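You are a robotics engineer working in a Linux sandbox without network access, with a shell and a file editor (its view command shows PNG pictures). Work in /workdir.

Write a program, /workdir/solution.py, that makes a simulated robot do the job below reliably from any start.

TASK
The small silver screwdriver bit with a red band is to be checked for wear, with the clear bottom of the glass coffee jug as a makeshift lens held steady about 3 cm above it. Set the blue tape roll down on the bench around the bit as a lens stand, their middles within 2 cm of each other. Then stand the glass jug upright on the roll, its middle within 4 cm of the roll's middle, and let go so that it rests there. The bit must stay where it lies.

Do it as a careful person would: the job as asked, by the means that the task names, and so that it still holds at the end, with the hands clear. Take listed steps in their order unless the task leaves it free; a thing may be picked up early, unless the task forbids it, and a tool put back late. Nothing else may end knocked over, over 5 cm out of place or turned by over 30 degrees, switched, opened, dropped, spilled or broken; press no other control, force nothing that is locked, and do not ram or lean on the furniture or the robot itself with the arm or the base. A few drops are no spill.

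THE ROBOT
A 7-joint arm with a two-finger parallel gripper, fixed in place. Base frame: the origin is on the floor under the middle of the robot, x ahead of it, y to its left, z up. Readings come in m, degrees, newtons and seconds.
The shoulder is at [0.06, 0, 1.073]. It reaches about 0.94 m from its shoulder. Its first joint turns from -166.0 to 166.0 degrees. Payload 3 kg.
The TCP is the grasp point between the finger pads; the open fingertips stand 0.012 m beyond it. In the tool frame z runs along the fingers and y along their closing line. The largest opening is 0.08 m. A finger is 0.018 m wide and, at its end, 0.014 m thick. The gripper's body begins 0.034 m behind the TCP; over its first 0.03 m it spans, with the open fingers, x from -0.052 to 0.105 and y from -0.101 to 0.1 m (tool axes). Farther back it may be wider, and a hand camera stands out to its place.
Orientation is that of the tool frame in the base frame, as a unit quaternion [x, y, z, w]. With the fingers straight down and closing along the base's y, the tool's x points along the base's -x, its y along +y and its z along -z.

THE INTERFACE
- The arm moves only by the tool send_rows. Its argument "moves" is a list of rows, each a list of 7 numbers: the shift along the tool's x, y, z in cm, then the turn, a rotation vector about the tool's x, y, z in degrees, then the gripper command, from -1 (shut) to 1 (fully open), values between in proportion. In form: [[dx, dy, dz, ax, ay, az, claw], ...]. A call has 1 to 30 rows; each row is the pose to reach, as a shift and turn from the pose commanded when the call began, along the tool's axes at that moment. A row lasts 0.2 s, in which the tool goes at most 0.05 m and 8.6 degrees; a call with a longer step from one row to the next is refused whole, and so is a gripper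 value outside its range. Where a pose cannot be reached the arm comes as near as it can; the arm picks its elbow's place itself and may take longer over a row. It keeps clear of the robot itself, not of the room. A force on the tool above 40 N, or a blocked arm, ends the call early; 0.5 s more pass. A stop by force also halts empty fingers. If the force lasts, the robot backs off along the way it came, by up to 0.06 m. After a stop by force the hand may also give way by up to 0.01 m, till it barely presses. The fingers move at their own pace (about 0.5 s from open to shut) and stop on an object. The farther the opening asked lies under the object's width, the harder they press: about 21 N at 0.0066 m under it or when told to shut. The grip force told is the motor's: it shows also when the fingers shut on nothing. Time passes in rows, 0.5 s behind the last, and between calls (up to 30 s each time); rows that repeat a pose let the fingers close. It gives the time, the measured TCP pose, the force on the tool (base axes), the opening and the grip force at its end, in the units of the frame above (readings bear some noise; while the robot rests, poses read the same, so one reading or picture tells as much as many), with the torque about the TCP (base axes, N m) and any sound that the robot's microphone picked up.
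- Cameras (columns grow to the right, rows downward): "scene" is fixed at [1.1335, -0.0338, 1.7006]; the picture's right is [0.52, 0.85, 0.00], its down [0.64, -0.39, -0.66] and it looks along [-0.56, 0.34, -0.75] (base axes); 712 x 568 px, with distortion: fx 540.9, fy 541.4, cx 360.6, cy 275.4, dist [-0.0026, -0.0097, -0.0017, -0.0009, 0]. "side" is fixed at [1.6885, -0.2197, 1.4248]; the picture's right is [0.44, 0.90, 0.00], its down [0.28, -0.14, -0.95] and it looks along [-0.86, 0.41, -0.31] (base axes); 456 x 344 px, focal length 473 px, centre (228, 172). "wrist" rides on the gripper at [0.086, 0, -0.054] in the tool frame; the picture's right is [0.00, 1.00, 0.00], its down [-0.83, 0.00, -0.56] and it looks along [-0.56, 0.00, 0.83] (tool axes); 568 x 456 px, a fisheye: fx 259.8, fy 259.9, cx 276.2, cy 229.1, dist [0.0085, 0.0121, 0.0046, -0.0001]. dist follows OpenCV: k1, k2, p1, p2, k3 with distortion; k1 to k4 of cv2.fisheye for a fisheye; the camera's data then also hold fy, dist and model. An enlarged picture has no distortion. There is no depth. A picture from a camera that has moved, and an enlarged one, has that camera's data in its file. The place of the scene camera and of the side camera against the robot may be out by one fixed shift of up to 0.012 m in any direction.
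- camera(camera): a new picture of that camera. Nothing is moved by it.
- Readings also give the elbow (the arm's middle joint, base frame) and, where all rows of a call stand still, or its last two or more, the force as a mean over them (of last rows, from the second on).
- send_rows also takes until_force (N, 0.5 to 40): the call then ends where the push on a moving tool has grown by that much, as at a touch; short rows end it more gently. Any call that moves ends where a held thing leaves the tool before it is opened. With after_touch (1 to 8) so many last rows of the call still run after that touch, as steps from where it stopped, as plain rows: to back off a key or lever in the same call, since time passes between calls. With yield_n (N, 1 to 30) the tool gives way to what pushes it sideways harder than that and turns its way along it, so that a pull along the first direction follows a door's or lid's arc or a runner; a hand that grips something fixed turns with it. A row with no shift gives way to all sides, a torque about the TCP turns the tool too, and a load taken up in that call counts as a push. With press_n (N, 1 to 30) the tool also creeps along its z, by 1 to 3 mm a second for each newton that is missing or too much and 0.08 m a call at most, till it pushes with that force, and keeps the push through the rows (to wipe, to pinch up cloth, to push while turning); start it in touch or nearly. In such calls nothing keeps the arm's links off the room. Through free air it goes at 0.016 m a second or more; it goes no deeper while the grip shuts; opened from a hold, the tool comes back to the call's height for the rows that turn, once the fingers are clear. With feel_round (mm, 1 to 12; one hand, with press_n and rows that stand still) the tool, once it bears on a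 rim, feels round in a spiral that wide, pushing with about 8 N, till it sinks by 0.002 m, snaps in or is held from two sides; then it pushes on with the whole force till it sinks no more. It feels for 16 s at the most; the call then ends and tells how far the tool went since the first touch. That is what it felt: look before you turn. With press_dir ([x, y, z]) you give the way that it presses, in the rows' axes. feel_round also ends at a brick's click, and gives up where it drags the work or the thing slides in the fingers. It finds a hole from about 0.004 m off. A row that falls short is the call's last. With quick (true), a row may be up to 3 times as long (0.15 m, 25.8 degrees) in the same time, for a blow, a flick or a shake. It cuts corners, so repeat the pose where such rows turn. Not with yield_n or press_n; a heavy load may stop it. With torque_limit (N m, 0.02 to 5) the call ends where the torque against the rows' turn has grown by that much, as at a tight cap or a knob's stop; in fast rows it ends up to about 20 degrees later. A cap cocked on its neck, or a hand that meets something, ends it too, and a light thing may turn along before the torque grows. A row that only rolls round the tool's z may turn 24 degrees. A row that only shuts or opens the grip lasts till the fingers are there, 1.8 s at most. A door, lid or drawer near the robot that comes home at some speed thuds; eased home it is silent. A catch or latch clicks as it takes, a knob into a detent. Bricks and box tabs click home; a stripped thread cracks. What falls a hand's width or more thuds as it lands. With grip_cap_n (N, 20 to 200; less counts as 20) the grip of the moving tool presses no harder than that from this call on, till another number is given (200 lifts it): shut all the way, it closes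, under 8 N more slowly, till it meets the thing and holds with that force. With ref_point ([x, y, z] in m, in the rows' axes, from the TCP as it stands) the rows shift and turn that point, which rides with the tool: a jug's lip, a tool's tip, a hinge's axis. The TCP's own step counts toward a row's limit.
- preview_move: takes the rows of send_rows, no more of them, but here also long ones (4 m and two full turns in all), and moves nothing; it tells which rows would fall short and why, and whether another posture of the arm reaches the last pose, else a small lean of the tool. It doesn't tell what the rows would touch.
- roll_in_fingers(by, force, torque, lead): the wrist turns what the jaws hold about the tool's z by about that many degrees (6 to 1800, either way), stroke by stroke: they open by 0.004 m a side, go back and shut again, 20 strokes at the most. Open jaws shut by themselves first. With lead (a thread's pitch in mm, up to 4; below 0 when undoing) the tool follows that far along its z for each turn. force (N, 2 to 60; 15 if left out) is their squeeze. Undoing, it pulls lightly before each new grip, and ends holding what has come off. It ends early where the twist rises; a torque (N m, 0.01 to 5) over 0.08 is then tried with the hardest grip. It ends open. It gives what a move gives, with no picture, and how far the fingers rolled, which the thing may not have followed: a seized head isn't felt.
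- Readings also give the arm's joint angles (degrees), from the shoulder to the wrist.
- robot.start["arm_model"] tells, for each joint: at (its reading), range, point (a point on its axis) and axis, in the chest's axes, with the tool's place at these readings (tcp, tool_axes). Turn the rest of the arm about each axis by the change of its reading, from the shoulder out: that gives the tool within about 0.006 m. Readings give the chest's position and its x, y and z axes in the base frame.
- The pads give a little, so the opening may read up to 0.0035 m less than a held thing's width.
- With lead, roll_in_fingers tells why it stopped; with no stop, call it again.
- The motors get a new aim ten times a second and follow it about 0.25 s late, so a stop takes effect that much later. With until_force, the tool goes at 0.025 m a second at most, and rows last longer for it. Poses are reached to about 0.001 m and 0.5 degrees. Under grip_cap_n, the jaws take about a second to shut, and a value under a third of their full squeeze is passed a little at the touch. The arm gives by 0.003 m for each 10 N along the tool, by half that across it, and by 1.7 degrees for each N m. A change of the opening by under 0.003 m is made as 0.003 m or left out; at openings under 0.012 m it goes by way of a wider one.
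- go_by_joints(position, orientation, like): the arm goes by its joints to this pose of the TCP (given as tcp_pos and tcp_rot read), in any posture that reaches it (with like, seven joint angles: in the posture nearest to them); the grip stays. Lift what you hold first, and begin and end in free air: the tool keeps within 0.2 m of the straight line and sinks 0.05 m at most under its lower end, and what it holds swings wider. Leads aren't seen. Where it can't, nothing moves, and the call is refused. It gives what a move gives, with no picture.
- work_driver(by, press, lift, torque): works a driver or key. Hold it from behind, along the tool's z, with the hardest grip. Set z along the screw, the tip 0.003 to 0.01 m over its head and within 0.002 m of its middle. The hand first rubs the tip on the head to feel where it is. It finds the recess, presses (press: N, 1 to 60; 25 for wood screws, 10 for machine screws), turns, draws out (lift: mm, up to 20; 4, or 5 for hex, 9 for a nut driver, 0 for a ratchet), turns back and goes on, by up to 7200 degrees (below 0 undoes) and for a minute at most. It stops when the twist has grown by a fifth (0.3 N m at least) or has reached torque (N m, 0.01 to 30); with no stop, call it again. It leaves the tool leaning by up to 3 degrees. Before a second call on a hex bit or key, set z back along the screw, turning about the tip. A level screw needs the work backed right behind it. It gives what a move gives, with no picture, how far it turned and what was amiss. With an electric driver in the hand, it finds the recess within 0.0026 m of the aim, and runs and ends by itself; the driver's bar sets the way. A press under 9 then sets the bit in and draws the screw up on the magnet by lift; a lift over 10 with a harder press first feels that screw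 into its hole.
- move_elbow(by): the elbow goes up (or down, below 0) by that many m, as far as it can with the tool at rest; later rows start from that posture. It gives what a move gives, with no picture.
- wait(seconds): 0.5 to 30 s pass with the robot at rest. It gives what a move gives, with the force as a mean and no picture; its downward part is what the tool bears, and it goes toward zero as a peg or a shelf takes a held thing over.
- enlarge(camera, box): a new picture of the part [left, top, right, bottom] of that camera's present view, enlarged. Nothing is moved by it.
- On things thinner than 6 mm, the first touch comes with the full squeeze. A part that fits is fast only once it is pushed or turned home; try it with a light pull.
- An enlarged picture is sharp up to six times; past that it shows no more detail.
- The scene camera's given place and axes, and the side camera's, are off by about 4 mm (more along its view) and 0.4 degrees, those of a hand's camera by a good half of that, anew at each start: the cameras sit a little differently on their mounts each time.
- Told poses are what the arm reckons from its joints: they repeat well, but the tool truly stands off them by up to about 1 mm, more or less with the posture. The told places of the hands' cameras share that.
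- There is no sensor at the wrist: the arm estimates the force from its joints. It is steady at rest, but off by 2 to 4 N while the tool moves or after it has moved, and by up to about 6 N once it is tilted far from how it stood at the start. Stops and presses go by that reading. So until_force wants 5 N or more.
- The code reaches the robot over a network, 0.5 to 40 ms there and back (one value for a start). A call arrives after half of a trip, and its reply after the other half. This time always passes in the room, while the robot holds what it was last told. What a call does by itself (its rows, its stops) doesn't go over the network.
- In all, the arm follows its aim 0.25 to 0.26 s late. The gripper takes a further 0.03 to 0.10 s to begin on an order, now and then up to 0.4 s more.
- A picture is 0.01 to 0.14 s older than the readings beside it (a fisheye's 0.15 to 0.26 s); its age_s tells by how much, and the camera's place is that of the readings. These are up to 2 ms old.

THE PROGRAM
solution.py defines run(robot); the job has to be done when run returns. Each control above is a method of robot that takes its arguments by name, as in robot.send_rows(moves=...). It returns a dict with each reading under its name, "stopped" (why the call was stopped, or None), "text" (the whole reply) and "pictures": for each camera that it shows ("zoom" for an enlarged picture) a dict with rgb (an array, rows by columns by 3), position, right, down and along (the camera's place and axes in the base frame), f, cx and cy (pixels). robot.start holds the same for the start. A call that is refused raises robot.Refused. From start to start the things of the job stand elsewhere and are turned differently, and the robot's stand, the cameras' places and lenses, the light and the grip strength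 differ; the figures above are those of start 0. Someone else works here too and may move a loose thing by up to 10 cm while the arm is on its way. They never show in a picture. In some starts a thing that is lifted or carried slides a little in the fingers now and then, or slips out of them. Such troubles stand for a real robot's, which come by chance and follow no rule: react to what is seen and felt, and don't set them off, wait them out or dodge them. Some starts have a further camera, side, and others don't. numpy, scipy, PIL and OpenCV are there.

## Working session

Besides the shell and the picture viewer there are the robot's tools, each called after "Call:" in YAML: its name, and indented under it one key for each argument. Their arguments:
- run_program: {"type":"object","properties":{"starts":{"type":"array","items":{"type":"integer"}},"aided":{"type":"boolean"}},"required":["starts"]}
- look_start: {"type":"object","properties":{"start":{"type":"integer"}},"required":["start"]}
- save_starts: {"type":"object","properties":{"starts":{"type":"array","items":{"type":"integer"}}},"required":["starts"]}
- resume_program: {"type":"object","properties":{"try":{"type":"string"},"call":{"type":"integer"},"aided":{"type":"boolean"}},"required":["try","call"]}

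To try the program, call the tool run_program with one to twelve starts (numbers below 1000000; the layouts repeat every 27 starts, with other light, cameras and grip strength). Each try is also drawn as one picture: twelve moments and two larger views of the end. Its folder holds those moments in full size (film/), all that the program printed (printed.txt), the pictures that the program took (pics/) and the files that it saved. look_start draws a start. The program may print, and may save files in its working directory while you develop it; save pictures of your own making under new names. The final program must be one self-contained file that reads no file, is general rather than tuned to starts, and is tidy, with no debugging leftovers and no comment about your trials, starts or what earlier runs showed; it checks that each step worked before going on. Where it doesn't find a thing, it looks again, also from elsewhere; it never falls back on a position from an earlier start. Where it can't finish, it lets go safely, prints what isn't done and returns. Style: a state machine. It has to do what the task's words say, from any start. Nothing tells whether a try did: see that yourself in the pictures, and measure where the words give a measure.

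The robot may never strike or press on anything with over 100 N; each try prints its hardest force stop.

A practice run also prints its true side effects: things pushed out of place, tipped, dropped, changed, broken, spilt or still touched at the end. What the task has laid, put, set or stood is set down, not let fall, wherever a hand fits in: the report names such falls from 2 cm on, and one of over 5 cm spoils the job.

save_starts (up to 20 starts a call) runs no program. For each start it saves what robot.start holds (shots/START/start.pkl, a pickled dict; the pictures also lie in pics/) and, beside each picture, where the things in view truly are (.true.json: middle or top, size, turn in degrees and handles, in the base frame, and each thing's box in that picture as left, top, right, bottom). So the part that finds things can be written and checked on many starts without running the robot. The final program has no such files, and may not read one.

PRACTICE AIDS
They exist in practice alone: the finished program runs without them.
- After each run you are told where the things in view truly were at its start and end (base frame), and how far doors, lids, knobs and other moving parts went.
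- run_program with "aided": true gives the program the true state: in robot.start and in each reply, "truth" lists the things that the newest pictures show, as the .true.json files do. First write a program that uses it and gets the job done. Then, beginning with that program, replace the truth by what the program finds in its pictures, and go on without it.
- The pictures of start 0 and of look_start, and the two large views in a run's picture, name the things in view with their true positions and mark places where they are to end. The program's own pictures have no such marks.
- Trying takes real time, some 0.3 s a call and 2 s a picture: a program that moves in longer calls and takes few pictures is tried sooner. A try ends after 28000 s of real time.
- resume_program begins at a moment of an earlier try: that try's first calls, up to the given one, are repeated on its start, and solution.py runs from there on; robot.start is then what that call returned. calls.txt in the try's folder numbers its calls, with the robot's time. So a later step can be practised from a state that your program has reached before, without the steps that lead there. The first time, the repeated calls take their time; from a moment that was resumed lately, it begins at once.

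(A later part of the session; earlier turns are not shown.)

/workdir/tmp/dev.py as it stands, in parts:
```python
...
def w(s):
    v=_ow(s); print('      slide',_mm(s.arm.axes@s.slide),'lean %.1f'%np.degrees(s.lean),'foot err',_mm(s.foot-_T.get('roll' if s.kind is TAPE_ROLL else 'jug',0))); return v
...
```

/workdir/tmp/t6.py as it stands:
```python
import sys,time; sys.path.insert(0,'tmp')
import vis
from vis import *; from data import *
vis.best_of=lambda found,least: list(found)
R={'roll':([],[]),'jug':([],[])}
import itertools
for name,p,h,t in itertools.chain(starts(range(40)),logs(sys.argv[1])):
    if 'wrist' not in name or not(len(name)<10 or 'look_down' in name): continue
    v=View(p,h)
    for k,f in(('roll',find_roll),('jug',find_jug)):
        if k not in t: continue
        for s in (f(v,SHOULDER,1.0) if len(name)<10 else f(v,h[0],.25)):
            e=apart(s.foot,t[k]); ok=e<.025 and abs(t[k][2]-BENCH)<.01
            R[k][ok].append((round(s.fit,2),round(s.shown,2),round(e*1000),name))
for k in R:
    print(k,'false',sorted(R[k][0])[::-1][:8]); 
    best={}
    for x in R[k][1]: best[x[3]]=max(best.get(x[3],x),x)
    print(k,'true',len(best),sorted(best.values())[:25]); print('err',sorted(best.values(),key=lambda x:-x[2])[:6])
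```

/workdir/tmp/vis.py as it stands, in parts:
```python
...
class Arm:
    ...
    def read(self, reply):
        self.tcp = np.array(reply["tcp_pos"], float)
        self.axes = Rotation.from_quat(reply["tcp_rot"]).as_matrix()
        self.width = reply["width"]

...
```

Call:
run_program:
  starts: [0,1,2,4,5,6,7,8,9,10,11,12]
  aided: true

```text
start 0: the program ran to its end; ended at 163 s after 142 calls; force stops 0; side effects: none; picture: runs/006_start0/film.png
truly, at the start (base frame, m): painter's tape roll middle [0.601, 0.499, 0.878], turned -11.0 degrees; gluing bench top top [0.714, 0.332, 0.86], turned -45.0 degrees; coffee jug middle [0.893, 0.161, 0.926], turned 159.0 degrees; driver bit middle [0.741, 0.383, 0.863], turned 135.0 degrees; short shelf middle [0.198, 0.834, 0.888], turned -45.0 degrees
truly, at the end (base frame, m): painter's tape roll middle [0.731, 0.38, 0.878], turned -15.0 degrees; gluing bench top top [0.714, 0.332, 0.86], turned -45.0 degrees; coffee jug middle [0.71, 0.382, 0.962], turned 172.0 degrees; driver bit middle [0.741, 0.383, 0.863], turned 135.0 degrees; frame clamp ram middle [0.829, 0.578, 0.911], slid to -0.0 (shut 0.0, open 0.035); frame clamp air valve middle [0.867, 0.655, 0.976], turned to -25.0 degrees (shut -25.0, open 25.0); gluing bench middle drawer middle [0.696, 0.483, 0.718], slid to 0.0 (shut 0.0, open 0.36)
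truly, parts that move: frame clamp ram slides from 0 (shut) to 35 (open) mm: -0 at the start, -0 to -0 on the way, -0 at the end; frame clamp air valve turns from -25 (shut) to 25 (open) degrees: -25 at the start, -25 to -25 on the way, -25 at the end; gluing bench middle drawer slides from 0 (shut) to 360 (open) mm: 0 at the start, 0 to 0 on the way, 0 at the end; edge bander lever turns from 0 (shut) to 60 (open) degrees: 0 at the start, 0 to 0 on the way, 0 at the end; gluing bench right drawer slides from 0 (shut) to 360 (open) mm: 0 at the start, 0 to 0 on the way, 0 at the end
The tape roll is not where it was; looking again.
carry: the tape roll has slid in the fingers
carry: the glass jug has slid in the fingers
carry: the glass jug has slid in the fingers
carry: the glass jug has slid in the fingers
Done: the roll surrounds the bit, and the jug stands on the roll.
END roll[731 380 0] jug[732 379 36] bit[741 383 3] roll-bit 10.4 jug-roll 1.7

start 1: the program ran to its end; ended at 65 s after 50 calls; force stops 0; side effects: none; picture: runs/006_start1/film.png
truly, at the start (base frame, m): painter's tape roll middle [0.522, 0.472, 0.878], turned 55.0 degrees; gluing bench top top [0.679, 0.297, 0.86], turned -45.0 degrees; coffee jug middle [0.856, 0.09, 0.926], turned -135.0 degrees; driver bit middle [0.68, 0.272, 0.863], turned 135.0 degrees
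truly, at the end (base frame, m): painter's tape roll middle [0.677, 0.272, 0.878], turned 55.0 degrees; gluing bench top top [0.679, 0.297, 0.86], turned -45.0 degrees; coffee jug middle [0.664, 0.257, 0.962], turned -131.0 degrees; driver bit middle [0.68, 0.272, 0.863], turned 135.0 degrees; frame clamp ram middle [0.794, 0.543, 0.911], slid to -0.0 (shut 0.0, open 0.035); frame clamp air valve middle [0.832, 0.619, 0.976], turned to -25.0 degrees (shut -25.0, open 25.0); gluing bench middle drawer middle [0.66, 0.448, 0.718], slid to 0.0 (shut 0.0, open 0.36)
truly, parts that move: frame clamp ram slides from 0 (shut) to 35 (open) mm: -0 at the start, -0 to -0 on the way, -0 at the end; frame clamp air valve turns from -25 (shut) to 25 (open) degrees: -25 at the start, -25 to -25 on the way, -25 at the end; gluing bench middle drawer slides from 0 (shut) to 360 (open) mm: 0 at the start, 0 to 0 on the way, 0 at the end; edge bander lever turns from 0 (shut) to 60 (open) degrees: 0 at the start, 0 to 0 on the way, 0 at the end; gluing bench left drawer slides from 0 (shut) to 360 (open) mm: 0 at the start, 0 to 0 on the way, 0 at the end; gluing bench right drawer slides from 0 (shut) to 360 (open) mm: 0 at the start, 0 to 0 on the way, 0 at the end
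Done: the roll surrounds the bit, and the jug stands on the roll.
END roll[677 272 0] jug[679 274 36] bit[680 272 3] roll-bit 3.0 jug-roll 2.7

start 2: the program ran to its end; ended at 63 s after 50 calls; force stops 0; side effects: none; picture: runs/006_start2/film.png
truly, at the start (base frame, m): painter's tape roll middle [0.448, 0.506, 0.878], turned 128.0 degrees; gluing bench top top [0.608, 0.368, 0.86], turned -45.0 degrees; coffee jug middle [0.788, 0.158, 0.926], turned -135.0 degrees; driver bit middle [0.674, 0.287, 0.863], turned 135.0 degrees
truly, at the end (base frame, m): painter's tape roll middle [0.675, 0.287, 0.878], turned 128.0 degrees; gluing bench top top [0.608, 0.368, 0.86], turned -45.0 degrees; coffee jug middle [0.658, 0.271, 0.962], turned -141.0 degrees; driver bit middle [0.674, 0.287, 0.863], turned 135.0 degrees; frame clamp ram middle [0.723, 0.613, 0.911], slid to -0.0 (shut 0.0, open 0.035); frame clamp air valve middle [0.761, 0.69, 0.976], turned to -25.0 degrees (shut -25.0, open 25.0)
truly, parts that move: frame clamp ram slides from 0 (shut) to 35 (open) mm: -0 at the start, -0 to -0 on the way, -0 at the end; frame clamp air valve turns from -25 (shut) to 25 (open) degrees: -25 at the start, -25 to -25 on the way, -25 at the end; gluing bench middle drawer slides from 0 (shut) to 360 (open) mm: 0 at the start, 0 to 0 on the way, 0 at the end; gluing bench left drawer slides from 0 (shut) to 360 (open) mm: 0 at the start, 0 to 0 on the way, 0 at the end; gluing bench right drawer slides from 0 (shut) to 360 (open) mm: 0 at the start, 0 to 0 on the way, 0 at the end
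Done: the roll surrounds the bit, and the jug stands on the roll.
END roll[675 287 0] jug[675 285 36] bit[674 287 3] roll-bit 1.0 jug-roll 1.9

start 4: the program ran to its end; ended at 76 s after 56 calls; force stops 0; side effects: none; picture: runs/006_start4/film.png
truly, at the start (base frame, m): painter's tape roll middle [0.514, 0.524, 0.878], turned 118.0 degrees; gluing bench top top [0.679, 0.368, 0.86], turned -45.0 degrees; coffee jug middle [0.855, 0.199, 0.926], turned -61.0 degrees; driver bit middle [0.727, 0.394, 0.863], turned 135.0 degrees
truly, at the end (base frame, m): painter's tape roll middle [0.718, 0.387, 0.878], turned 117.0 degrees; gluing bench top top [0.679, 0.368, 0.86], turned -45.0 degrees; coffee jug middle [0.723, 0.369, 0.962], turned -64.0 degrees; driver bit middle [0.727, 0.394, 0.863], turned 135.0 degrees; frame clamp ram middle [0.794, 0.613, 0.911], slid to -0.0 (shut 0.0, open 0.035); frame clamp air valve middle [0.832, 0.69, 0.976], turned to -25.0 degrees (shut -25.0, open 25.0); gluing bench middle drawer middle [0.66, 0.519, 0.718], slid to 0.0 (shut 0.0, open 0.36)
truly, parts that move: frame clamp ram slides from 0 (shut) to 35 (open) mm: -0 at the start, -0 to -0 on the way, -0 at the end; frame clamp air valve turns from -25 (shut) to 25 (open) degrees: -25 at the start, -25 to -25 on the way, -25 at the end; gluing bench middle drawer slides from 0 (shut) to 360 (open) mm: 0 at the start, 0 to 0 on the way, 0 at the end; edge bander lever turns from 0 (shut) to 60 (open) degrees: 0 at the start, 0 to 0 on the way, 0 at the end; gluing bench left drawer slides from 0 (shut) to 360 (open) mm: 0 at the start, 0 to 0 on the way, 0 at the end; gluing bench right drawer slides from 0 (shut) to 360 (open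) mm: 0 at the start, 0 to 0 on the way, 0 at the end
The tape roll is not where it was; looking again.
Done: the roll surrounds the bit, and the jug stands on the roll.
END roll[718 387 0] jug[713 389 36] bit[727 394 3] roll-bit 11.4 jug-roll 5.3

start 5: the program ran to its end; ended at 92 s after 77 calls; force stops 0; side effects: none; picture: runs/006_start5/film.png
truly, at the start (base frame, m): painter's tape roll middle [0.56, 0.513, 0.878], turned 177.0 degrees; gluing bench top top [0.679, 0.368, 0.86], turned -45.0 degrees; coffee jug middle [0.84, 0.228, 0.926], turned -127.0 degrees; driver bit middle [0.674, 0.441, 0.863], turned 135.0 degrees
truly, at the end (base frame, m): painter's tape roll middle [0.667, 0.437, 0.878], turned 177.0 degrees; gluing bench top top [0.679, 0.368, 0.86], turned -45.0 degrees; coffee jug middle [0.649, 0.421, 0.962], turned -123.0 degrees; driver bit middle [0.674, 0.441, 0.863], turned 135.0 degrees; frame clamp ram middle [0.794, 0.613, 0.911], slid to -0.0 (shut 0.0, open 0.035); frame clamp air valve middle [0.832, 0.69, 0.976], turned to -25.0 degrees (shut -25.0, open 25.0); gluing bench middle drawer middle [0.66, 0.519, 0.718], slid to 0.0 (shut 0.0, open 0.36); edge bander plug middle [0.554, 0.808, 0.922], turned -45.0 degrees
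truly, parts that move: frame clamp ram slides from 0 (shut) to 35 (open) mm: -0 at the start, -0 to -0 on the way, -0 at the end; frame clamp air valve turns from -25 (shut) to 25 (open) degrees: -25 at the start, -25 to -25 on the way, -25 at the end; gluing bench middle drawer slides from 0 (shut) to 360 (open) mm: 0 at the start, 0 to 0 on the way, 0 at the end; edge bander lever turns from 0 (shut) to 60 (open) degrees: 0 at the start, 0 to 0 on the way, 0 at the end; gluing bench left drawer slides from 0 (shut) to 360 (open) mm: 0 at the start, 0 to 0 on the way, 0 at the end; gluing bench right drawer slides from 0 (shut) to 360 (open) mm: 0 at the start, 0 to 0 on the way, 0 at the end
The tape roll is not where it was; looking again.
carry: the glass jug has slid in the fingers
Done: the roll surrounds the bit, and the jug stands on the roll.
END roll[667 437 0] jug[661 440 36] bit[674 441 3] roll-bit 8.1 jug-roll 6.4

start 6: the program ran to its end; ended at 82 s after 66 calls; force stops 0; side effects: none; picture: runs/006_start6/film.png
truly, at the start (base frame, m): painter's tape roll middle [0.44, 0.534, 0.878], turned 100.0 degrees; gluing bench top top [0.608, 0.368, 0.86], turned -45.0 degrees; coffee jug middle [0.727, 0.226, 0.926], turned -142.0 degrees; driver bit middle [0.625, 0.392, 0.863], turned 135.0 degrees
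truly, at the end (base frame, m): painter's tape roll middle [0.624, 0.391, 0.878], turned 101.0 degrees; gluing bench top top [0.608, 0.368, 0.86], turned -45.0 degrees; coffee jug middle [0.608, 0.379, 0.962], turned -143.0 degrees; driver bit middle [0.625, 0.392, 0.863], turned 135.0 degrees; frame clamp ram middle [0.723, 0.613, 0.911], slid to -0.0 (shut 0.0, open 0.035); frame clamp air valve middle [0.761, 0.69, 0.976], turned to -25.0 degrees (shut -25.0, open 25.0); gluing bench middle drawer middle [0.59, 0.519, 0.718], slid to 0.0 (shut 0.0, open 0.36)
truly, parts that move: frame clamp ram slides from 0 (shut) to 35 (open) mm: -0 at the start, -0 to -0 on the way, -0 at the end; frame clamp air valve turns from -25 (shut) to 25 (open) degrees: -25 at the start, -25 to -25 on the way, -25 at the end; gluing bench middle drawer slides from 0 (shut) to 360 (open) mm: 0 at the start, 0 to 0 on the way, 0 at the end; edge bander lever turns from 0 (shut) to 60 (open) degrees: 0 at the start, 0 to 0 on the way, 0 at the end; gluing bench left drawer slides from 0 (shut) to 360 (open) mm: 0 at the start, 0 to 0 on the way, 0 at the end; gluing bench right drawer slides from 0 (shut) to 360 (open) mm: 0 at the start, 0 to 0 on the way, 0 at the end
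The glass jug is not where it was; looking again.
Done: the roll surrounds the bit, and the jug stands on the roll.
END roll[624 391 0] jug[626 393 36] bit[625 392 3] roll-bit 1.4 jug-roll 2.5

start 7: the program ran to its end; ended at 84 s after 68 calls; force stops 0; side effects: none; picture: runs/006_start7/film.png
truly, at the start (base frame, m): painter's tape roll middle [0.505, 0.488, 0.878], turned -160.0 degrees; gluing bench top top [0.679, 0.297, 0.86], turned -45.0 degrees; coffee jug middle [0.805, 0.141, 0.926], turned -135.0 degrees; driver bit middle [0.69, 0.292, 0.863], turned 135.0 degrees
truly, at the end (base frame, m): painter's tape roll middle [0.688, 0.291, 0.878], turned -151.0 degrees; gluing bench top top [0.679, 0.297, 0.86], turned -45.0 degrees; coffee jug middle [0.673, 0.277, 0.962], turned -135.0 degrees; driver bit middle [0.69, 0.292, 0.863], turned 135.0 degrees; frame clamp ram middle [0.794, 0.543, 0.911], slid to -0.0 (shut 0.0, open 0.035); frame clamp air valve middle [0.832, 0.619, 0.976], turned to -25.0 degrees (shut -25.0, open 25.0); gluing bench middle drawer middle [0.66, 0.448, 0.718], slid to 0.0 (shut 0.0, open 0.36)
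truly, parts that move: frame clamp ram slides from 0 (shut) to 35 (open) mm: -0 at the start, -0 to -0 on the way, -0 at the end; frame clamp air valve turns from -25 (shut) to 25 (open) degrees: -25 at the start, -25 to -25 on the way, -25 at the end; gluing bench middle drawer slides from 0 (shut) to 360 (open) mm: 0 at the start, 0 to 0 on the way, 0 at the end; edge bander lever turns from 0 (shut) to 60 (open) degrees: 0 at the start, 0 to 0 on the way, 0 at the end; gluing bench left drawer slides from 0 (shut) to 360 (open) mm: 0 at the start, 0 to 0 on the way, 0 at the end; gluing bench right drawer slides from 0 (shut) to 360 (open) mm: 0 at the start, 0 to 0 on the way, 0 at the end
carry: the tape roll has slid in the fingers
Done: the roll surrounds the bit, and the jug stands on the roll.
END roll[688 291 0] jug[689 293 36] bit[690 292 3] roll-bit 2.2 jug-roll 2.1

start 8: the program ran to its end; ended at 82 s after 66 calls; force stops 0; side effects: none; picture: runs/006_start8/film.png
truly, at the start (base frame, m): painter's tape roll middle [0.486, 0.551, 0.878], turned 133.0 degrees; gluing bench top top [0.608, 0.368, 0.86], turned -45.0 degrees; coffee jug middle [0.737, 0.236, 0.926], turned -161.0 degrees; driver bit middle [0.511, 0.448, 0.863], turned 135.0 degrees
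truly, at the end (base frame, m): painter's tape roll middle [0.509, 0.446, 0.878], turned 133.0 degrees; gluing bench top top [0.608, 0.368, 0.86], turned -45.0 degrees; coffee jug middle [0.488, 0.436, 0.962], turned -157.0 degrees; driver bit middle [0.511, 0.448, 0.863], turned 135.0 degrees; frame clamp ram middle [0.723, 0.613, 0.911], slid to -0.0 (shut 0.0, open 0.035); frame clamp air valve middle [0.761, 0.69, 0.976], turned to -25.0 degrees (shut -25.0, open 25.0); edge bander plug middle [0.483, 0.808, 0.922], turned -45.0 degrees; gluing bench middle drawer middle [0.59, 0.519, 0.718], slid to 0.0 (shut 0.0, open 0.36)
truly, parts that move: frame clamp ram slides from 0 (shut) to 35 (open) mm: -0 at the start, -0 to -0 on the way, -0 at the end; gluing bench middle drawer slides from 0 (shut) to 360 (open) mm: 0 at the start, 0 to 0 on the way, 0 at the end; frame clamp air valve turns from -25 (shut) to 25 (open) degrees: -25 at the start, -25 to -25 on the way, -25 at the end; edge bander lever turns from 0 (shut) to 60 (open) degrees: 0 at the start, 0 to 0 on the way, 0 at the end; gluing bench left drawer slides from 0 (shut) to 360 (open) mm: 0 at the start, 0 to 0 on the way, 0 at the end; gluing bench right drawer slides from 0 (shut) to 360 (open) mm: 0 at the start, 0 to 0 on the way, 0 at the end
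carry: the glass jug has slid in the fingers
Done: the roll surrounds the bit, and the jug stands on the roll.
END roll[509 446 0] jug[509 445 36] bit[511 448 3] roll-bit 2.8 jug-roll 1.2

start 9: the program ran to its end; ended at 79 s after 62 calls; force stops 0; side effects: none; picture: runs/006_start9/film.png
truly, at the start (base frame, m): painter's tape roll middle [0.501, 0.442, 0.878], turned -116.0 degrees; gluing bench top top [0.679, 0.297, 0.86], turned -45.0 degrees; coffee jug middle [0.802, 0.144, 0.926], turned -135.0 degrees; driver bit middle [0.62, 0.369, 0.863], turned 135.0 degrees
truly, at the end (base frame, m): painter's tape roll middle [0.618, 0.369, 0.878], turned -121.0 degrees; gluing bench top top [0.679, 0.297, 0.86], turned -45.0 degrees; coffee jug middle [0.605, 0.354, 0.962], turned -129.0 degrees; driver bit middle [0.62, 0.369, 0.863], turned 135.0 degrees; frame clamp ram middle [0.794, 0.543, 0.911], slid to -0.0 (shut 0.0, open 0.035); frame clamp air valve middle [0.832, 0.62, 0.976], turned to -25.0 degrees (shut -25.0, open 25.0); gluing bench middle drawer middle [0.66, 0.448, 0.718], slid to 0.0 (shut 0.0, open 0.36); edge bander plug middle [0.554, 0.738, 0.922], turned -45.0 degrees
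truly, parts that move: frame clamp ram slides from 0 (shut) to 35 (open) mm: -0 at the start, -0 to -0 on the way, -0 at the end; frame clamp air valve turns from -25 (shut) to 25 (open) degrees: -25 at the start, -25 to -25 on the way, -25 at the end; gluing bench middle drawer slides from 0 (shut) to 360 (open) mm: 0 at the start, 0 to 0 on the way, 0 at the end; gluing bench left drawer slides from 0 (shut) to 360 (open) mm: 0 at the start, 0 to 0 on the way, 0 at the end; gluing bench right drawer slides from 0 (shut) to 360 (open) mm: 0 at the start, 0 to 0 on the way, 0 at the end
The glass jug is not where it was; looking again.
Done: the roll surrounds the bit, and the jug stands on the roll.
END roll[618 369 0] jug[619 371 36] bit[620 369 3] roll-bit 2.0 jug-roll 2.7

start 10: the program ran to its end; ended at 118 s after 99 calls; force stops 0; side effects: none; picture: runs/006_start10/film.png
truly, at the start (base frame, m): painter's tape roll middle [0.48, 0.404, 0.878], turned -9.0 degrees; gluing bench top top [0.643, 0.262, 0.86], turned -45.0 degrees; coffee jug middle [0.839, 0.075, 0.926], turned 132.0 degrees; driver bit middle [0.611, 0.326, 0.863], turned 135.0 degrees
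truly, at the end (base frame, m): painter's tape roll middle [0.608, 0.325, 0.878], turned -14.0 degrees; gluing bench top top [0.643, 0.262, 0.86], turned -45.0 degrees; coffee jug middle [0.59, 0.339, 0.962], turned 140.0 degrees; driver bit middle [0.611, 0.326, 0.863], turned 135.0 degrees; frame clamp ram middle [0.758, 0.507, 0.911], slid to -0.0 (shut 0.0, open 0.035); frame clamp air valve middle [0.796, 0.584, 0.976], turned to -25.0 degrees (shut -25.0, open 25.0); gluing bench middle drawer middle [0.625, 0.413, 0.718], slid to 0.0 (shut 0.0, open 0.36); edge bander plug middle [0.518, 0.702, 0.922], turned -45.0 degrees
truly, parts that move: frame clamp ram slides from 0 (shut) to 35 (open) mm: -0 at the start, -0 to -0 on the way, -0 at the end; frame clamp air valve turns from -25 (shut) to 25 (open) degrees: -25 at the start, -25 to -25 on the way, -25 at the end; gluing bench middle drawer slides from 0 (shut) to 360 (open) mm: 0 at the start, 0 to 0 on the way, 0 at the end; gluing bench right drawer slides from 0 (shut) to 360 (open) mm: 0 at the start, 0 to 0 on the way, 0 at the end
The tape roll is not where it was; looking again.
carry: the glass jug has slid in the fingers
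carry: the glass jug slipped out of the fingers
Done: the roll surrounds the bit, and the jug stands on the roll.
END roll[608 325 0] jug[607 325 36] bit[611 326 3] roll-bit 3.2 jug-roll 0.9

start 11: the program ran to its end; ended at 60 s after 46 calls; force stops 0; side effects: none; picture: runs/006_start11/film.png
truly, at the start (base frame, m): painter's tape roll middle [0.486, 0.544, 0.878], turned -27.0 degrees; gluing bench top top [0.679, 0.368, 0.86], turned -45.0 degrees; coffee jug middle [0.788, 0.228, 0.926], turned -135.0 degrees; driver bit middle [0.584, 0.496, 0.863], turned 135.0 degrees
truly, at the end (base frame, m): painter's tape roll middle [0.581, 0.495, 0.878], turned -27.0 degrees; gluing bench top top [0.679, 0.368, 0.86], turned -45.0 degrees; coffee jug middle [0.566, 0.479, 0.962], turned -130.0 degrees; driver bit middle [0.584, 0.496, 0.863], turned 135.0 degrees; frame clamp ram middle [0.794, 0.613, 0.911], slid to -0.0 (shut 0.0, open 0.035); frame clamp air valve middle [0.832, 0.69, 0.976], turned to -25.0 degrees (shut -25.0, open 25.0); edge bander plug middle [0.554, 0.808, 0.922], turned -45.0 degrees; gluing bench middle drawer middle [0.66, 0.519, 0.718], slid to 0.0 (shut 0.0, open 0.36)
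truly, parts that move: frame clamp ram slides from 0 (shut) to 35 (open) mm: -0 at the start, -0 to -0 on the way, -0 at the end; frame clamp air valve turns from -25 (shut) to 25 (open) degrees: -25 at the start, -25 to -25 on the way, -25 at the end; gluing bench middle drawer slides from 0 (shut) to 360 (open) mm: 0 at the start, 0 to 0 on the way, 0 at the end; edge bander lever turns from 0 (shut) to 60 (open) degrees: 0 at the start, 0 to 0 on the way, 0 at the end; gluing bench left drawer slides from 0 (shut) to 360 (open) mm: 0 at the start, 0 to 0 on the way, 0 at the end; gluing bench right drawer slides from 0 (shut) to 360 (open) mm: 0 at the start, 0 to 0 on the way, 0 at the end
Done: the roll surrounds the bit, and the jug stands on the roll.
END roll[581 495 0] jug[580 496 36] bit[584 496 3] roll-bit 3.2 jug-roll 1.3

start 12: the program ran to its end; ended at 65 s after 52 calls; force stops 0; side effects: none; picture: runs/006_start12/film.png
truly, at the start (base frame, m): painter's tape roll middle [0.454, 0.465, 0.878], turned 48.0 degrees; gluing bench top top [0.608, 0.297, 0.86], turned -45.0 degrees; coffee jug middle [0.758, 0.162, 0.926], turned -158.0 degrees; driver bit middle [0.667, 0.302, 0.863], turned 135.0 degrees
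truly, at the end (base frame, m): painter's tape roll middle [0.664, 0.302, 0.878], turned 46.0 degrees; gluing bench top top [0.608, 0.297, 0.86], turned -45.0 degrees; coffee jug middle [0.642, 0.3, 0.962], turned -163.0 degrees; driver bit middle [0.667, 0.302, 0.863], turned 135.0 degrees; frame clamp ram middle [0.723, 0.543, 0.911], slid to -0.0 (shut 0.0, open 0.035); frame clamp air valve middle [0.761, 0.619, 0.976], turned to -25.0 degrees (shut -25.0, open 25.0); gluing bench middle drawer middle [0.59, 0.448, 0.718], slid to 0.0 (shut 0.0, open 0.36)
truly, parts that move: frame clamp ram slides from 0 (shut) to 35 (open) mm: -0 at the start, -0 to -0 on the way, -0 at the end; gluing bench middle drawer slides from 0 (shut) to 360 (open) mm: 0 at the start, 0 to 0 on the way, 0 at the end; frame clamp air valve turns from -25 (shut) to 25 (open) degrees: -25 at the start, -25 to -25 on the way, -25 at the end; edge bander lever turns from 0 (shut) to 60 (open) degrees: 0 at the start, 0 to 0 on the way, 0 at the end; gluing bench left drawer slides from 0 (shut) to 360 (open) mm: 0 at the start, 0 to 0 on the way, 0 at the end; gluing bench right drawer slides from 0 (shut) to 360 (open) mm: 0 at the start, 0 to 0 on the way, 0 at the end
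Done: the roll surrounds the bit, and the jug stands on the roll.
END roll[664 302 0] jug[664 307 36] bit[667 302 3] roll-bit 3.0 jug-roll 4.6
```

```bash
cd /workdir && cat > tmp/ev.py <<'EOF'
import sys,glob,re
for d in sorted(glob.glob(sys.argv[1])):
    L=open(d+'/full.txt').read().splitlines()
    for i,l in enumerate(L):
        if not l.startswith(' ') and not l.startswith(('Done','END')) and (len(sys.argv)<3 or re.search(sys.argv[2],l)):
            print('==',d[5:],l)
            short=lambda x:re.sub(r' bit\[.*?\]|stopped in row|the force on the tool changed.*?\|','',x)[:170]
            calls=[j for j in range(i) if 'tcp[' in L[j]]
            for x in L[calls[-2]:i]:
                if ' pic ' not in x: print(short(x))
            for x in [x for x in L[i+1:i+6] if 'tcp[' in x][:2]: print(' >',short(x))
EOF
python3 tmp/ev.py 'runs/006_*' 'sli'
```

```text
== 006_start0 carry: the tape roll has slid in the fingers
  #19  32.2 carry/bring/move                 tcp[570 456 39] w22.2 F[-1  1 -2]  | roll[602 425 18] jug[914 153 0] 
      fit_loosely err[1 -1 1] fit 0.99 sh 0.66 tilt 1.4
      slide [-0 -0 -0] lean 0.5 foot err [1 -1 -0]
  #21  33.5 carry/bring/move                 tcp[610 441 41] w21.9 F[-1  1  1]  | roll[639 407 0] jug[914 153 0] 
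      fit_loosely err[1 -1 0] fit 0.99 sh 0.75 tilt 1.7
      slide [-4 -4 -20] lean 0.2 foot err [1 -1 -1]
 >   #23  34.8 recover/free_hand/lower          tcp[610 441 41] w21.9 F[0 1 0]  3:  roll[639 407 0] jug[914 153 0] 
 >   #24  36.1 recover/free_hand/let_go/jaws    tcp[610 441 41] w47.7 F[0 1 0]  | roll[639 407 0] jug[914 153 0] 
== 006_start0 carry: the glass jug has slid in the fingers
  #60  74.6 carry/bring/move                 tcp[902 105 137] w6.6 F[-2  0 -3]  | roll[732 377 0] jug[916 150 18] t2 
      fit_loosely err[-4 -1 3] fit 0.92 sh 0.68 tilt 2.2
      slide [0 -5 -1] lean 2.0 foot err [-4 -1 1]
  #62  77.1 carry/bring/move                 tcp[818 207 144] w4.8 F[ 0 -1  7]  | roll[732 377 0] jug[841 246 5] t12 
      fit_loosely err[9 -6 6] fit 0.87 sh 0.75 tilt 12.4
      slide [22 -18 -17] lean 12.1 foot err [9 -6 4]
 >   #64  78.5 recover/free_hand/bring/move     tcp[817 208 191] w5.1 F[-1 -1 -4]  | roll[732 377 0] jug[840 244 49] t14 
 >   #65  79.5 recover/free_hand/bring/move     tcp[796 222 196] w5.1 F[-1  0 -3]  | roll[732 377 0] jug[819 257 54] t14 
== 006_start0 carry: the glass jug has slid in the fingers
  #102 125.3 grip/jaws                        tcp[747 317 155] w5.7 F[-1  0  0]  | roll[731 380 0] jug[737 363 36] 
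      fit_loosely err[1 1 2] fit 0.78 sh 0.63 tilt 1.4
  #104 126.5 carry/bring/move                 tcp[746 317 166] w6.0 F[ 0  0 -4]  | roll[731 380 0] jug[739 360 43] t4 
      fit_loosely err[2 -5 3] fit 0.78 sh 0.64 tilt 4.3
      slide [3 -8 -3] lean 4.3 foot err [2 -5 1]
 >   #106 128.4 recover/free_hand/lower          tcp[746 317 156] w5.7 F[-3 -1 -2]  5:  roll[731 380 0] jug[738 363 37] t1 
 >   #107 129.7 recover/free_hand/let_go/jaws    tcp[746 317 157] w41.7 F[-3  0 -1]  | roll[731 380 0] jug[740 363 36] 
== 006_start0 carry: the glass jug has slid in the fingers
  #117 140.1 grip/jaws                        tcp[750 315 154] w5.7 F[-2  1 -1]  | roll[731 380 0] jug[741 361 36] 
      fit_loosely err[-0 0 2] fit 0.77 sh 0.63 tilt 1.4
  #119 141.2 carry/bring/move                 tcp[750 315 166] w6.0 F[-2 -1 -3]  | roll[731 380 0] jug[743 359 44] t4 
      fit_loosely err[3 -4 3] fit 0.76 sh 0.64 tilt 4.8
      slide [5 -7 -4] lean 4.4 foot err [3 -4 0]
 >   #121 143.4 recover/free_hand/lower          tcp[750 316 155] w5.4 F[-2  1 -2]  6:  roll[731 380 0] jug[741 362 37] t1 
 >   #122 144.7 recover/free_hand/let_go/jaws    tcp[750 316 155] w42.6 F[-3  0  0]  | roll[731 380 0] jug[741 364 36] 
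== 006_start10 carry: the glass jug has slid in the fingers
  #40  57.6 carry/bring/move                 tcp[827 21 136] w6.3 F[-1  1 -4]  | roll[608 325 0] jug[853 60 18] t1 
      fit_loosely err[-0 5 -1] fit 0.89 sh 0.67 tilt 1.1
      slide [0 -0 0] lean 0.1 foot err [-0 5 -1]
  #42  60.4 carry/bring/move                 tcp[714 140 139] w5.0 F[ 1 -2  3]  | roll[608 325 0] jug[745 173 3] t7 
      fit_loosely err[5 -1 2] fit 0.90 sh 0.72 tilt 7.8
      slide [9 -13 -15] lean 6.9 foot err [5 -1 3]
 >   #44  61.8 recover/free_hand/lower          tcp[714 140 139] w5.0 F[-1  2  3]  3:  roll[608 325 0] jug[744 173 3] t7 
 >   #45  63.1 recover/free_hand/let_go/jaws    tcp[714 140 139] w41.9 F[1 1 1]  | roll[608 325 0] jug[748 159 0] 
== 006_start10 carry: the glass jug slipped out of the fingers
  #66  85.3 carry/bring/move                 tcp[736 227 138] w5.3 F[-1  1 -3]  | roll[608 325 0] jug[731 180 18] 
      fit_loosely err[-2 -1 -1] fit 0.84 sh 0.64 tilt 1.2
      slide [0 0 -0] lean 0.1 foot err [-2 -1 0]
  #68  86.8 carry/bring/move                 tcp[736 227 166] w0.0 F[ 0  2 -1]  4: the held thing left the tool; the commande | roll[608 325 0] jug[744 191 1] t1 
 >   #69  88.1 recover/free_hand/let_go/jaws    tcp[736 228 166] w41.9 F[1 1 0]  | roll[608 325 0] jug[746 192 0] 
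 >   #70  89.0 cover/free_hand/let_go/rise/move tcp[736 228 217] w41.9 F[-2  2 -1]  | roll[608 325 0] jug[746 192 0] 
== 006_start5 carry: the glass jug has slid in the fingers
  #44  57.7 carry/bring/move                 tcp[817 278 136] w5.3 F[ 1 -1 -4]  | roll[667 437 0] jug[856 250 18] t1 
      fit_loosely err[2 2 -3] fit 0.89 sh 0.64 tilt 0.6
      slide [0 -0 0] lean 0.1 foot err [2 2 0]
  #46  60.2 carry/bring/move                 tcp[728 354 136] w3.5 F[ 1 -2 -3]  | roll[667 437 0] jug[766 331 9] t5 
      fit_loosely err[4 7 -3] fit 0.91 sh 0.68 tilt 5.1
      slide [1 10 -8] lean 4.8 foot err [4 7 0]
 >   #48  62.3 recover/free_hand/lower          tcp[728 354 129] w3.5 F[0 1 0]  6:  roll[667 437 0] jug[767 331 3] t5 
 >   #49  64.0 recover/free_hand/let_go/jaws    tcp[728 354 129] w42.3 F[0 0 1]  | roll[667 437 0] jug[769 339 0] 
== 006_start7 carry: the tape roll has slid in the fingers
  #11  25.8 grip/jaws                        tcp[470 520 22] w21.6 F[0 2 0]  | roll[503 490 0] jug[821 157 0] 
      fit_loosely err[-1 -1 0] fit 0.99 sh 0.68 tilt 0.9
  #13  27.1 carry/bring/move                 tcp[471 520 40] w20.8 F[-1  1  0]  | roll[505 492 0] jug[821 157 0] 
      fit_loosely err[-2 0 -1] fit 1.00 sh 0.72 tilt 1.3
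      slide [1 2 -19] lean 0.5 foot err [-2 0 -1]
 >   #15  28.3 recover/free_hand/lower          tcp[470 520 40] w20.6 F[-2  0  1]  3:  roll[505 491 0] jug[821 157 0] 
 >   #16  29.7 recover/free_hand/let_go/jaws    tcp[470 520 40] w47.6 F[-1  1 -1]  | roll[505 491 0] jug[821 157 0] 
== 006_start8 carry: the glass jug has slid in the fingers
  #34  47.3 carry/bring/move                 tcp[774 200 137] w4.5 F[ 0 -1 -3]  | roll[509 446 0] jug[758 246 20] t2 
      fit_loosely err[-1 6 2] fit 0.85 sh 0.62 tilt 2.6
      slide [-1 3 1] lean 1.7 foot err [-1 6 0]
  #36  50.4 carry/bring/move                 tcp[640 304 137] w4.5 F[ 0  0 -2]  | roll[509 446 0] jug[623 351 21] t3 
      fit_loosely err[-2 8 1] fit 0.84 sh 0.62 tilt 4.0
      slide [-1 6 1] lean 2.8 foot err [-2 8 -1]
 >   #38  52.9 recover/free_hand/lower          tcp[640 305 119] w4.5 F[ 0  1 -1]  8:  roll[509 446 0] jug[624 351 2] t3 
 >   #39  54.3 recover/free_hand/let_go/jaws    tcp[639 305 118] w41.6 F[0 1 2]  | roll[509 446 0] jug[624 355 0] 
```

```bash
cd /workdir && sed -i 's/ok=e<.025 and abs(t\[k\]\[2\]-BENCH)<.01/ok=int(e<.025 and abs(t[k][2]-BENCH)<.01)/' tmp/t6.py && python3 tmp/t6.py 'runs/006_*' | sed "s/np.float64//g; s#/locate/look_down_on##g; s/ wrist//g; s/006_start//g" | cut -c1-1100
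```

```text
roll false [((0.98), (0.82), 25, '19'), ((0.78), (0.67), 489, '32'), ((0.76), (0.58), 607, '6'), ((0.68), (0.7), 229, '19'), ((0.65), (0.61), 628, '6'), ((0.45), (1.0), 192, '16'), ((0.43), (1.0), 176, '28'), ((0.43), (1.0), 97, '5 77 inspect_stack/look_down_on')]
roll true 122 [((0.0), (0.86), 15, '4'), ((0.0), (1.0), 10, '17'), ((0.0), (1.0), 13, '1'), ((0.0), (1.0), 13, '29'), ((0.0), (1.0), 15, '27'), ((0.0), (1.0), 17, '30'), ((0.0), (1.0), 17, '36'), ((0.0), (1.0), 18, '23'), ((0.0), (1.0), 20, '28'), ((0.0), (1.0), 22, '11'), ((0.0), (1.0), 24, '34'), ((0.63), (1.0), 4, '32'), ((0.78), (1.0), 3, '0 110 inspect_stack/look_down_on'), ((0.79), (1.0), 2, '0 95 inspect_stack/look_down_on'), ((0.8), (1.0), 1, '0 125 inspect_stack/look_down_on'), ((0.8), (1.0), 2, '12 52 inspect_stack/look_down_on'), ((0.81), (1.0), 3, '9 62 inspect_stack/look_down_on'), ((0.81), (1.0), 7, '11 46 inspect_stack/look_down_on'), ((0.82), (1.0), 3, '5 77 inspect_stack/look_down_on'), ((0.82), (1.0), 5, '2 50 inspect_stack/look_down_on'), ((0.84), (1.0), 1, '7 68 inspect_stack/look_down_on'), ((0.84), (1.0), 3, '1 50 inspect_stack/look_down_on'), ((0.84), (1.0), 5, '6 66 inspect_stack/look_down_on'), ((0.86), (1.0), 2, '8 66 inspect_stack/look_down_on'), ((0.9), (1.0), 2, '0 142 inspect_stack/look_down_on')]
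err [((0.0), (1.0), 24, '34'), ((0.0), (1.0), 22, '11'), ((0.0), (1.0), 20, '28'), ((0.95), (1.0), 18, '20'), ((0.0), (1.0), 18, '23'), ((1.0), (1.0), 18, '38')]
jug false [((0.94), (1.0), 47, '13'), ((0.85), (1.0), 26, '9'), ((0.83), (1.0), 35, '26'), ((0.83), (0.82), 31, '7'), ((0.83), (0.49), 96, '13'), ((0.82), (1.0), 33, '31'), ((0.81), (0.93), 29, '5'), ((0.81), (0.93), 29, '5')]
jug true 75 [((0.1), (0.56), 23, '32'), ((0.14), (0.51), 19, '30'), ((0.16), (1.0), 24, '17'), ((0.17), (1.0), 24, '1'), ((0.18), (0.75), 23, '36'), ((0.74), (0.5), 13, '3'), ((0.74), (1.0), 3, '5 55 inspect_stack/look_down_on'), ((0.75), (0.57), 7, '6 40 inspect_stack/look_down_on'), ((0.75), (0.83), 13, '4 2 inspect_bit'), ((0.76), (0.91), 11, '4 33 inspect_bit'), ((0.78), (0.74), 9, '5 2 inspect_bit'), ((0.78), (0.91), 7, '6 2 inspect_bit'), ((0.78), (0.95), 11, '9 35 inspect_stack/look_down_on'), ((0.79), (0.56), 20, '9 39 inspect_bit'), ((0.79), (0.68), 13, '5 33 inspect_bit'), ((0.79), (1.0), 2, '6 29 aim_at_jug'), ((0.79), (1.0), 8, '10'), ((0.8), (0.64), 11, '9 27 inspect_bit'), ((0.81), (0.64), 12, '9 2 inspect_bit'), ((0.82), (0.51), 13, '8 2 inspect_bit'), ((0.82), (0.96), 8, '6 27 inspect_bit'), ((0.84), (1.0), 2, '12 29 aim_at_jug'), ((0.85), (1.0), 1, '2 29 aim_at_jug'), ((0.85), (1.0), 1, '9 41 aim_at_jug'), ((0.85), (1.0), 2, '0 77 aim_at_jug')]
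err [((0.17), (1.0), 24, '1'), ((0.16), (1.0), 24, '17'), ((0.1), (0.56), 23, '32'), ((0.18), (0.75), 23, '36'), ((0.89), (1.0), 22, '25'), ((0.95), (1.0), 21, '33')]
```

```bash
cd /workdir && cat > tmp/ln.py <<'EOF'
import sys,glob,re,pickle
for d in sorted(glob.glob(sys.argv[1])):
    L=open(d+'/full.txt').read().splitlines(); P=pickle.load(open(d+'/log.pkl','rb'))
    F=max(r.get('finger_force',0) for _,r in P); o=''; jug=False
    for l in L:
        if 'plan_errand' in l:
            jug='None' not in l
            if jug:
                t,h,s,hd=map(float,re.findall(r'-?\d+',l)); o+='\n    t%d h%d rel%d:'%(t,h,(s-hd+180)%360-180)
        elif jug and 'grip/jaws' in l: o+=' z%s w%s'%(re.search(r'tcp\[\S+ \S+ (\d+)',l)[1],re.search(r' w([\d.]+)',l)[1])+' T'+(re.search(r'jug\[.*?\] t(\d+)',l) or [0,'0'])[1]
        elif jug and 'bring' in l: o+=' |T'+(re.search(r'jug\[.*?\] t(\d+)',l) or [0,'0'])[1]+' w'+re.search(r' w([\d.]+)',l)[1]
        elif jug and 'slide' in l: o+=' L'+re.search(r'lean (\S+)',l)[1]
    print(d[5:],F,o)
EOF
python3 tmp/ln.py 'runs/006_*'; sed -n '/#62 /,/#101/p' runs/006_start0/full.txt | grep "tcp\[" | cut -c1-190 | grep -v travel
```

```text
006_start0 21.5 
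    t24 h-20 rel102: z119 w6.6 T1 |T2 w6.6 L2.0 |T12 w4.8 L12.1 |T14 w5.1 |T14 w5.1
    t4 h-50 rel76: z119 w6.0 T1 |T1 w6.0 L0.1 |T6 w3.3 L6.0 |T9 w2.7
    t0 h-15 rel111: z155 w5.7 T0 |T4 w6.0 L4.3
    t0 h-15 rel111: z154 w5.7 T0 |T4 w6.0 L4.4
    t0 h-20 rel108: z156 w6.0 T1 |T0 w6.0 L0.2 |T0 w6.0 L0.2
006_start1 43.4 
    t6 h45 rel-82: z119 w5.3 T3 |T3 w5.3 L0.6 |T3 w5.3 L0.4 |T3 w5.3 L0.7 |T3 w5.3 L0.5
006_start10 24.2 
    t0 h-35 rel105: z119 w6.3 T1 |T1 w6.3 L0.1 |T7 w5.0 L6.9
    t0 h-20 rel-49: z119 w5.3 T0 |T0 w5.3 L0.1 |T0 w5.3 L0.1 |T1 w0.0
    t0 h-10 rel-48: z119 w5.3 T0 |T0 w5.3 L0.0 |T0 w5.3 L0.2 |T0 w5.3 L0.2 |T1 w5.3 L0.6
006_start11 36.6 
    t0 h25 rel-91: z119 w5.4 T1 |T2 w5.4 L0.1 |T2 w5.4 L0.2 |T2 w5.4 L0.2 |T2 w5.4 L0.4
006_start12 20.6 
    t0 h0 rel83: z119 w5.7 T0 |T0 w5.7 L0.2 |T0 w5.7 L0.4 |T0 w5.7 L0.4 |T6 w5.0 L4.8 |T6 w5.0 L2.3
006_start2 21.4 
    t0 h0 rel57: z118 w4.5 T0 |T0 w4.5 L0.1 |T0 w4.5 L0.4 |T0 w4.5 L0.6 |T0 w4.5 L0.6
006_start4 28.2 
    t4 h-60 rel-73: z119 w5.8 T1 |T1 w5.5 L0.5 |T2 w5.5 L0.6 |T2 w5.5 L0.9 |T2 w5.5 L0.5
006_start5 43.0 
    t12 h35 rel-90: z118 w5.3 T0 |T1 w5.3 L0.1 |T5 w3.5 L4.8
    t0 h25 rel-93: z119 w5.6 T1 |T1 w5.3 L0.9 |T1 w5.3 L0.4 |T1 w5.3
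006_start6 29.7 
    t0 h0 rel69:
    t0 h0 rel70: z119 w5.5 T1 |T1 w5.5 L1.1 |T1 w5.5 L0.0 |T1 w5.5 L0.7 |T1 w5.5 L0.2
006_start7 29.4 
    t2 h0 rel58: z119 w5.6 T0 |T1 w5.6 L0.3 |T1 w5.6 L0.5 |T1 w5.6 L0.6 |T1 w5.6 L0.2
006_start8 44.4 
    t0 h0 rel89: z118 w4.8 T0 |T2 w4.5 L1.7 |T3 w4.5 L2.8
    t0 h0 rel-74: z119 w5.8 T1 |T1 w5.8 L0.2 |T2 w5.8 L0.1
006_start9 21.1 
    t2 h0 rel58:
    t8 h50 rel-79: z119 w6.1 T1 |T1 w6.1 L0.1 |T1 w6.1 L0.3 |T1 w6.1 L0.2 |T1 w6.1 L0.6
  #62  77.1 carry/bring/move                 tcp[818 207 144] w4.8 F[ 0 -1  7]  | roll[732 377 0] jug[841 246 5] t12 bit[741 383 3] 
  #64  78.5 recover/free_hand/bring/move     tcp[817 208 191] w5.1 F[-1 -1 -4]  | roll[732 377 0] jug[840 244 49] t14 bit[741 383 3] 
  #65  79.5 recover/free_hand/bring/move     tcp[796 222 196] w5.1 F[-1  0 -3]  | roll[732 377 0] jug[819 257 54] t14 bit[741 383 3] 
  #66  84.0 recover/free_hand/lower          tcp[796 222 147] w4.8 F[-2  0  0] stopped in row 20: the force on the tool changed by as much  | roll[732 377 0] jug[819 258 5] t13 bit[741 383 3
  #67  85.3 recover/free_hand/let_go/jaws    tcp[796 222 147] w42.0 F[-3  0  1]  | roll[732 377 0] jug[838 251 0] bit[741 383 3] 
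  #68  86.2 cover/free_hand/let_go/rise/move tcp[796 222 198] w42.0 F[-2  0  0]  | roll[732 377 0] jug[838 251 0] bit[741 383 3] 
  #81 101.1 grip/move                        tcp[809 211 171] w42.0 F[-2  0  0]  | roll[732 377 0] jug[838 251 0] bit[741 383 3] 
  #82 103.8 grip/lower                       tcp[809 211 118] w42.0 F[-2  0  0]  | roll[732 377 0] jug[838 251 0] bit[741 383 3] 
  #84 105.2 grip/jaws                        tcp[808 211 119] w6.0 F[-2  0  1]  | roll[732 377 0] jug[836 251 1] t1 bit[741 383 3] 
  #86 107.0 carry/bring/move                 tcp[808 210 165] w6.0 F[-2  0 -4]  | roll[732 377 0] jug[836 250 48] t1 bit[741 383 3] 
  #88 109.3 carry/bring/move                 tcp[708 333 171] w3.3 F[ 1 -2  6]  | roll[731 380 0] jug[737 366 38] t6 bit[741 383 3] 
  #90 110.5 set_down/bring/move              tcp[699 347 183] w2.7 F[-1  0 -4]  | roll[731 380 0] jug[729 377 42] t9 bit[741 383 3] 
  #91 111.8 set_down/set_down/lower          tcp[699 347 181] w2.7 F[-1  0 -2] stopped in row 4: the force on the tool changed by as much a | roll[731 380 0] jug[729 379 41] t8 bit[741 383 3
  #92 113.1 set_down/let_go/jaws             tcp[699 347 181] w41.7 F[0 0 0]  | roll[731 380 0] jug[737 365 36] bit[741 383 3] 
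  #93 114.0 set_down/let_go/rise/move        tcp[699 347 231] w41.7 F[-1  1  0]  | roll[731 380 0] jug[737 365 36] bit[741 383 3] 
  #99 121.0 grip/move                        tcp[746 318 206] w41.7 F[-1 -1  1]  | roll[731 380 0] jug[737 365 36] bit[741 383 3] 
  #100 123.8 grip/lower                       tcp[746 317 155] w41.7 F[0 0 0]  | roll[731 380 0] jug[737 365 36] bit[741 383 3] 
```

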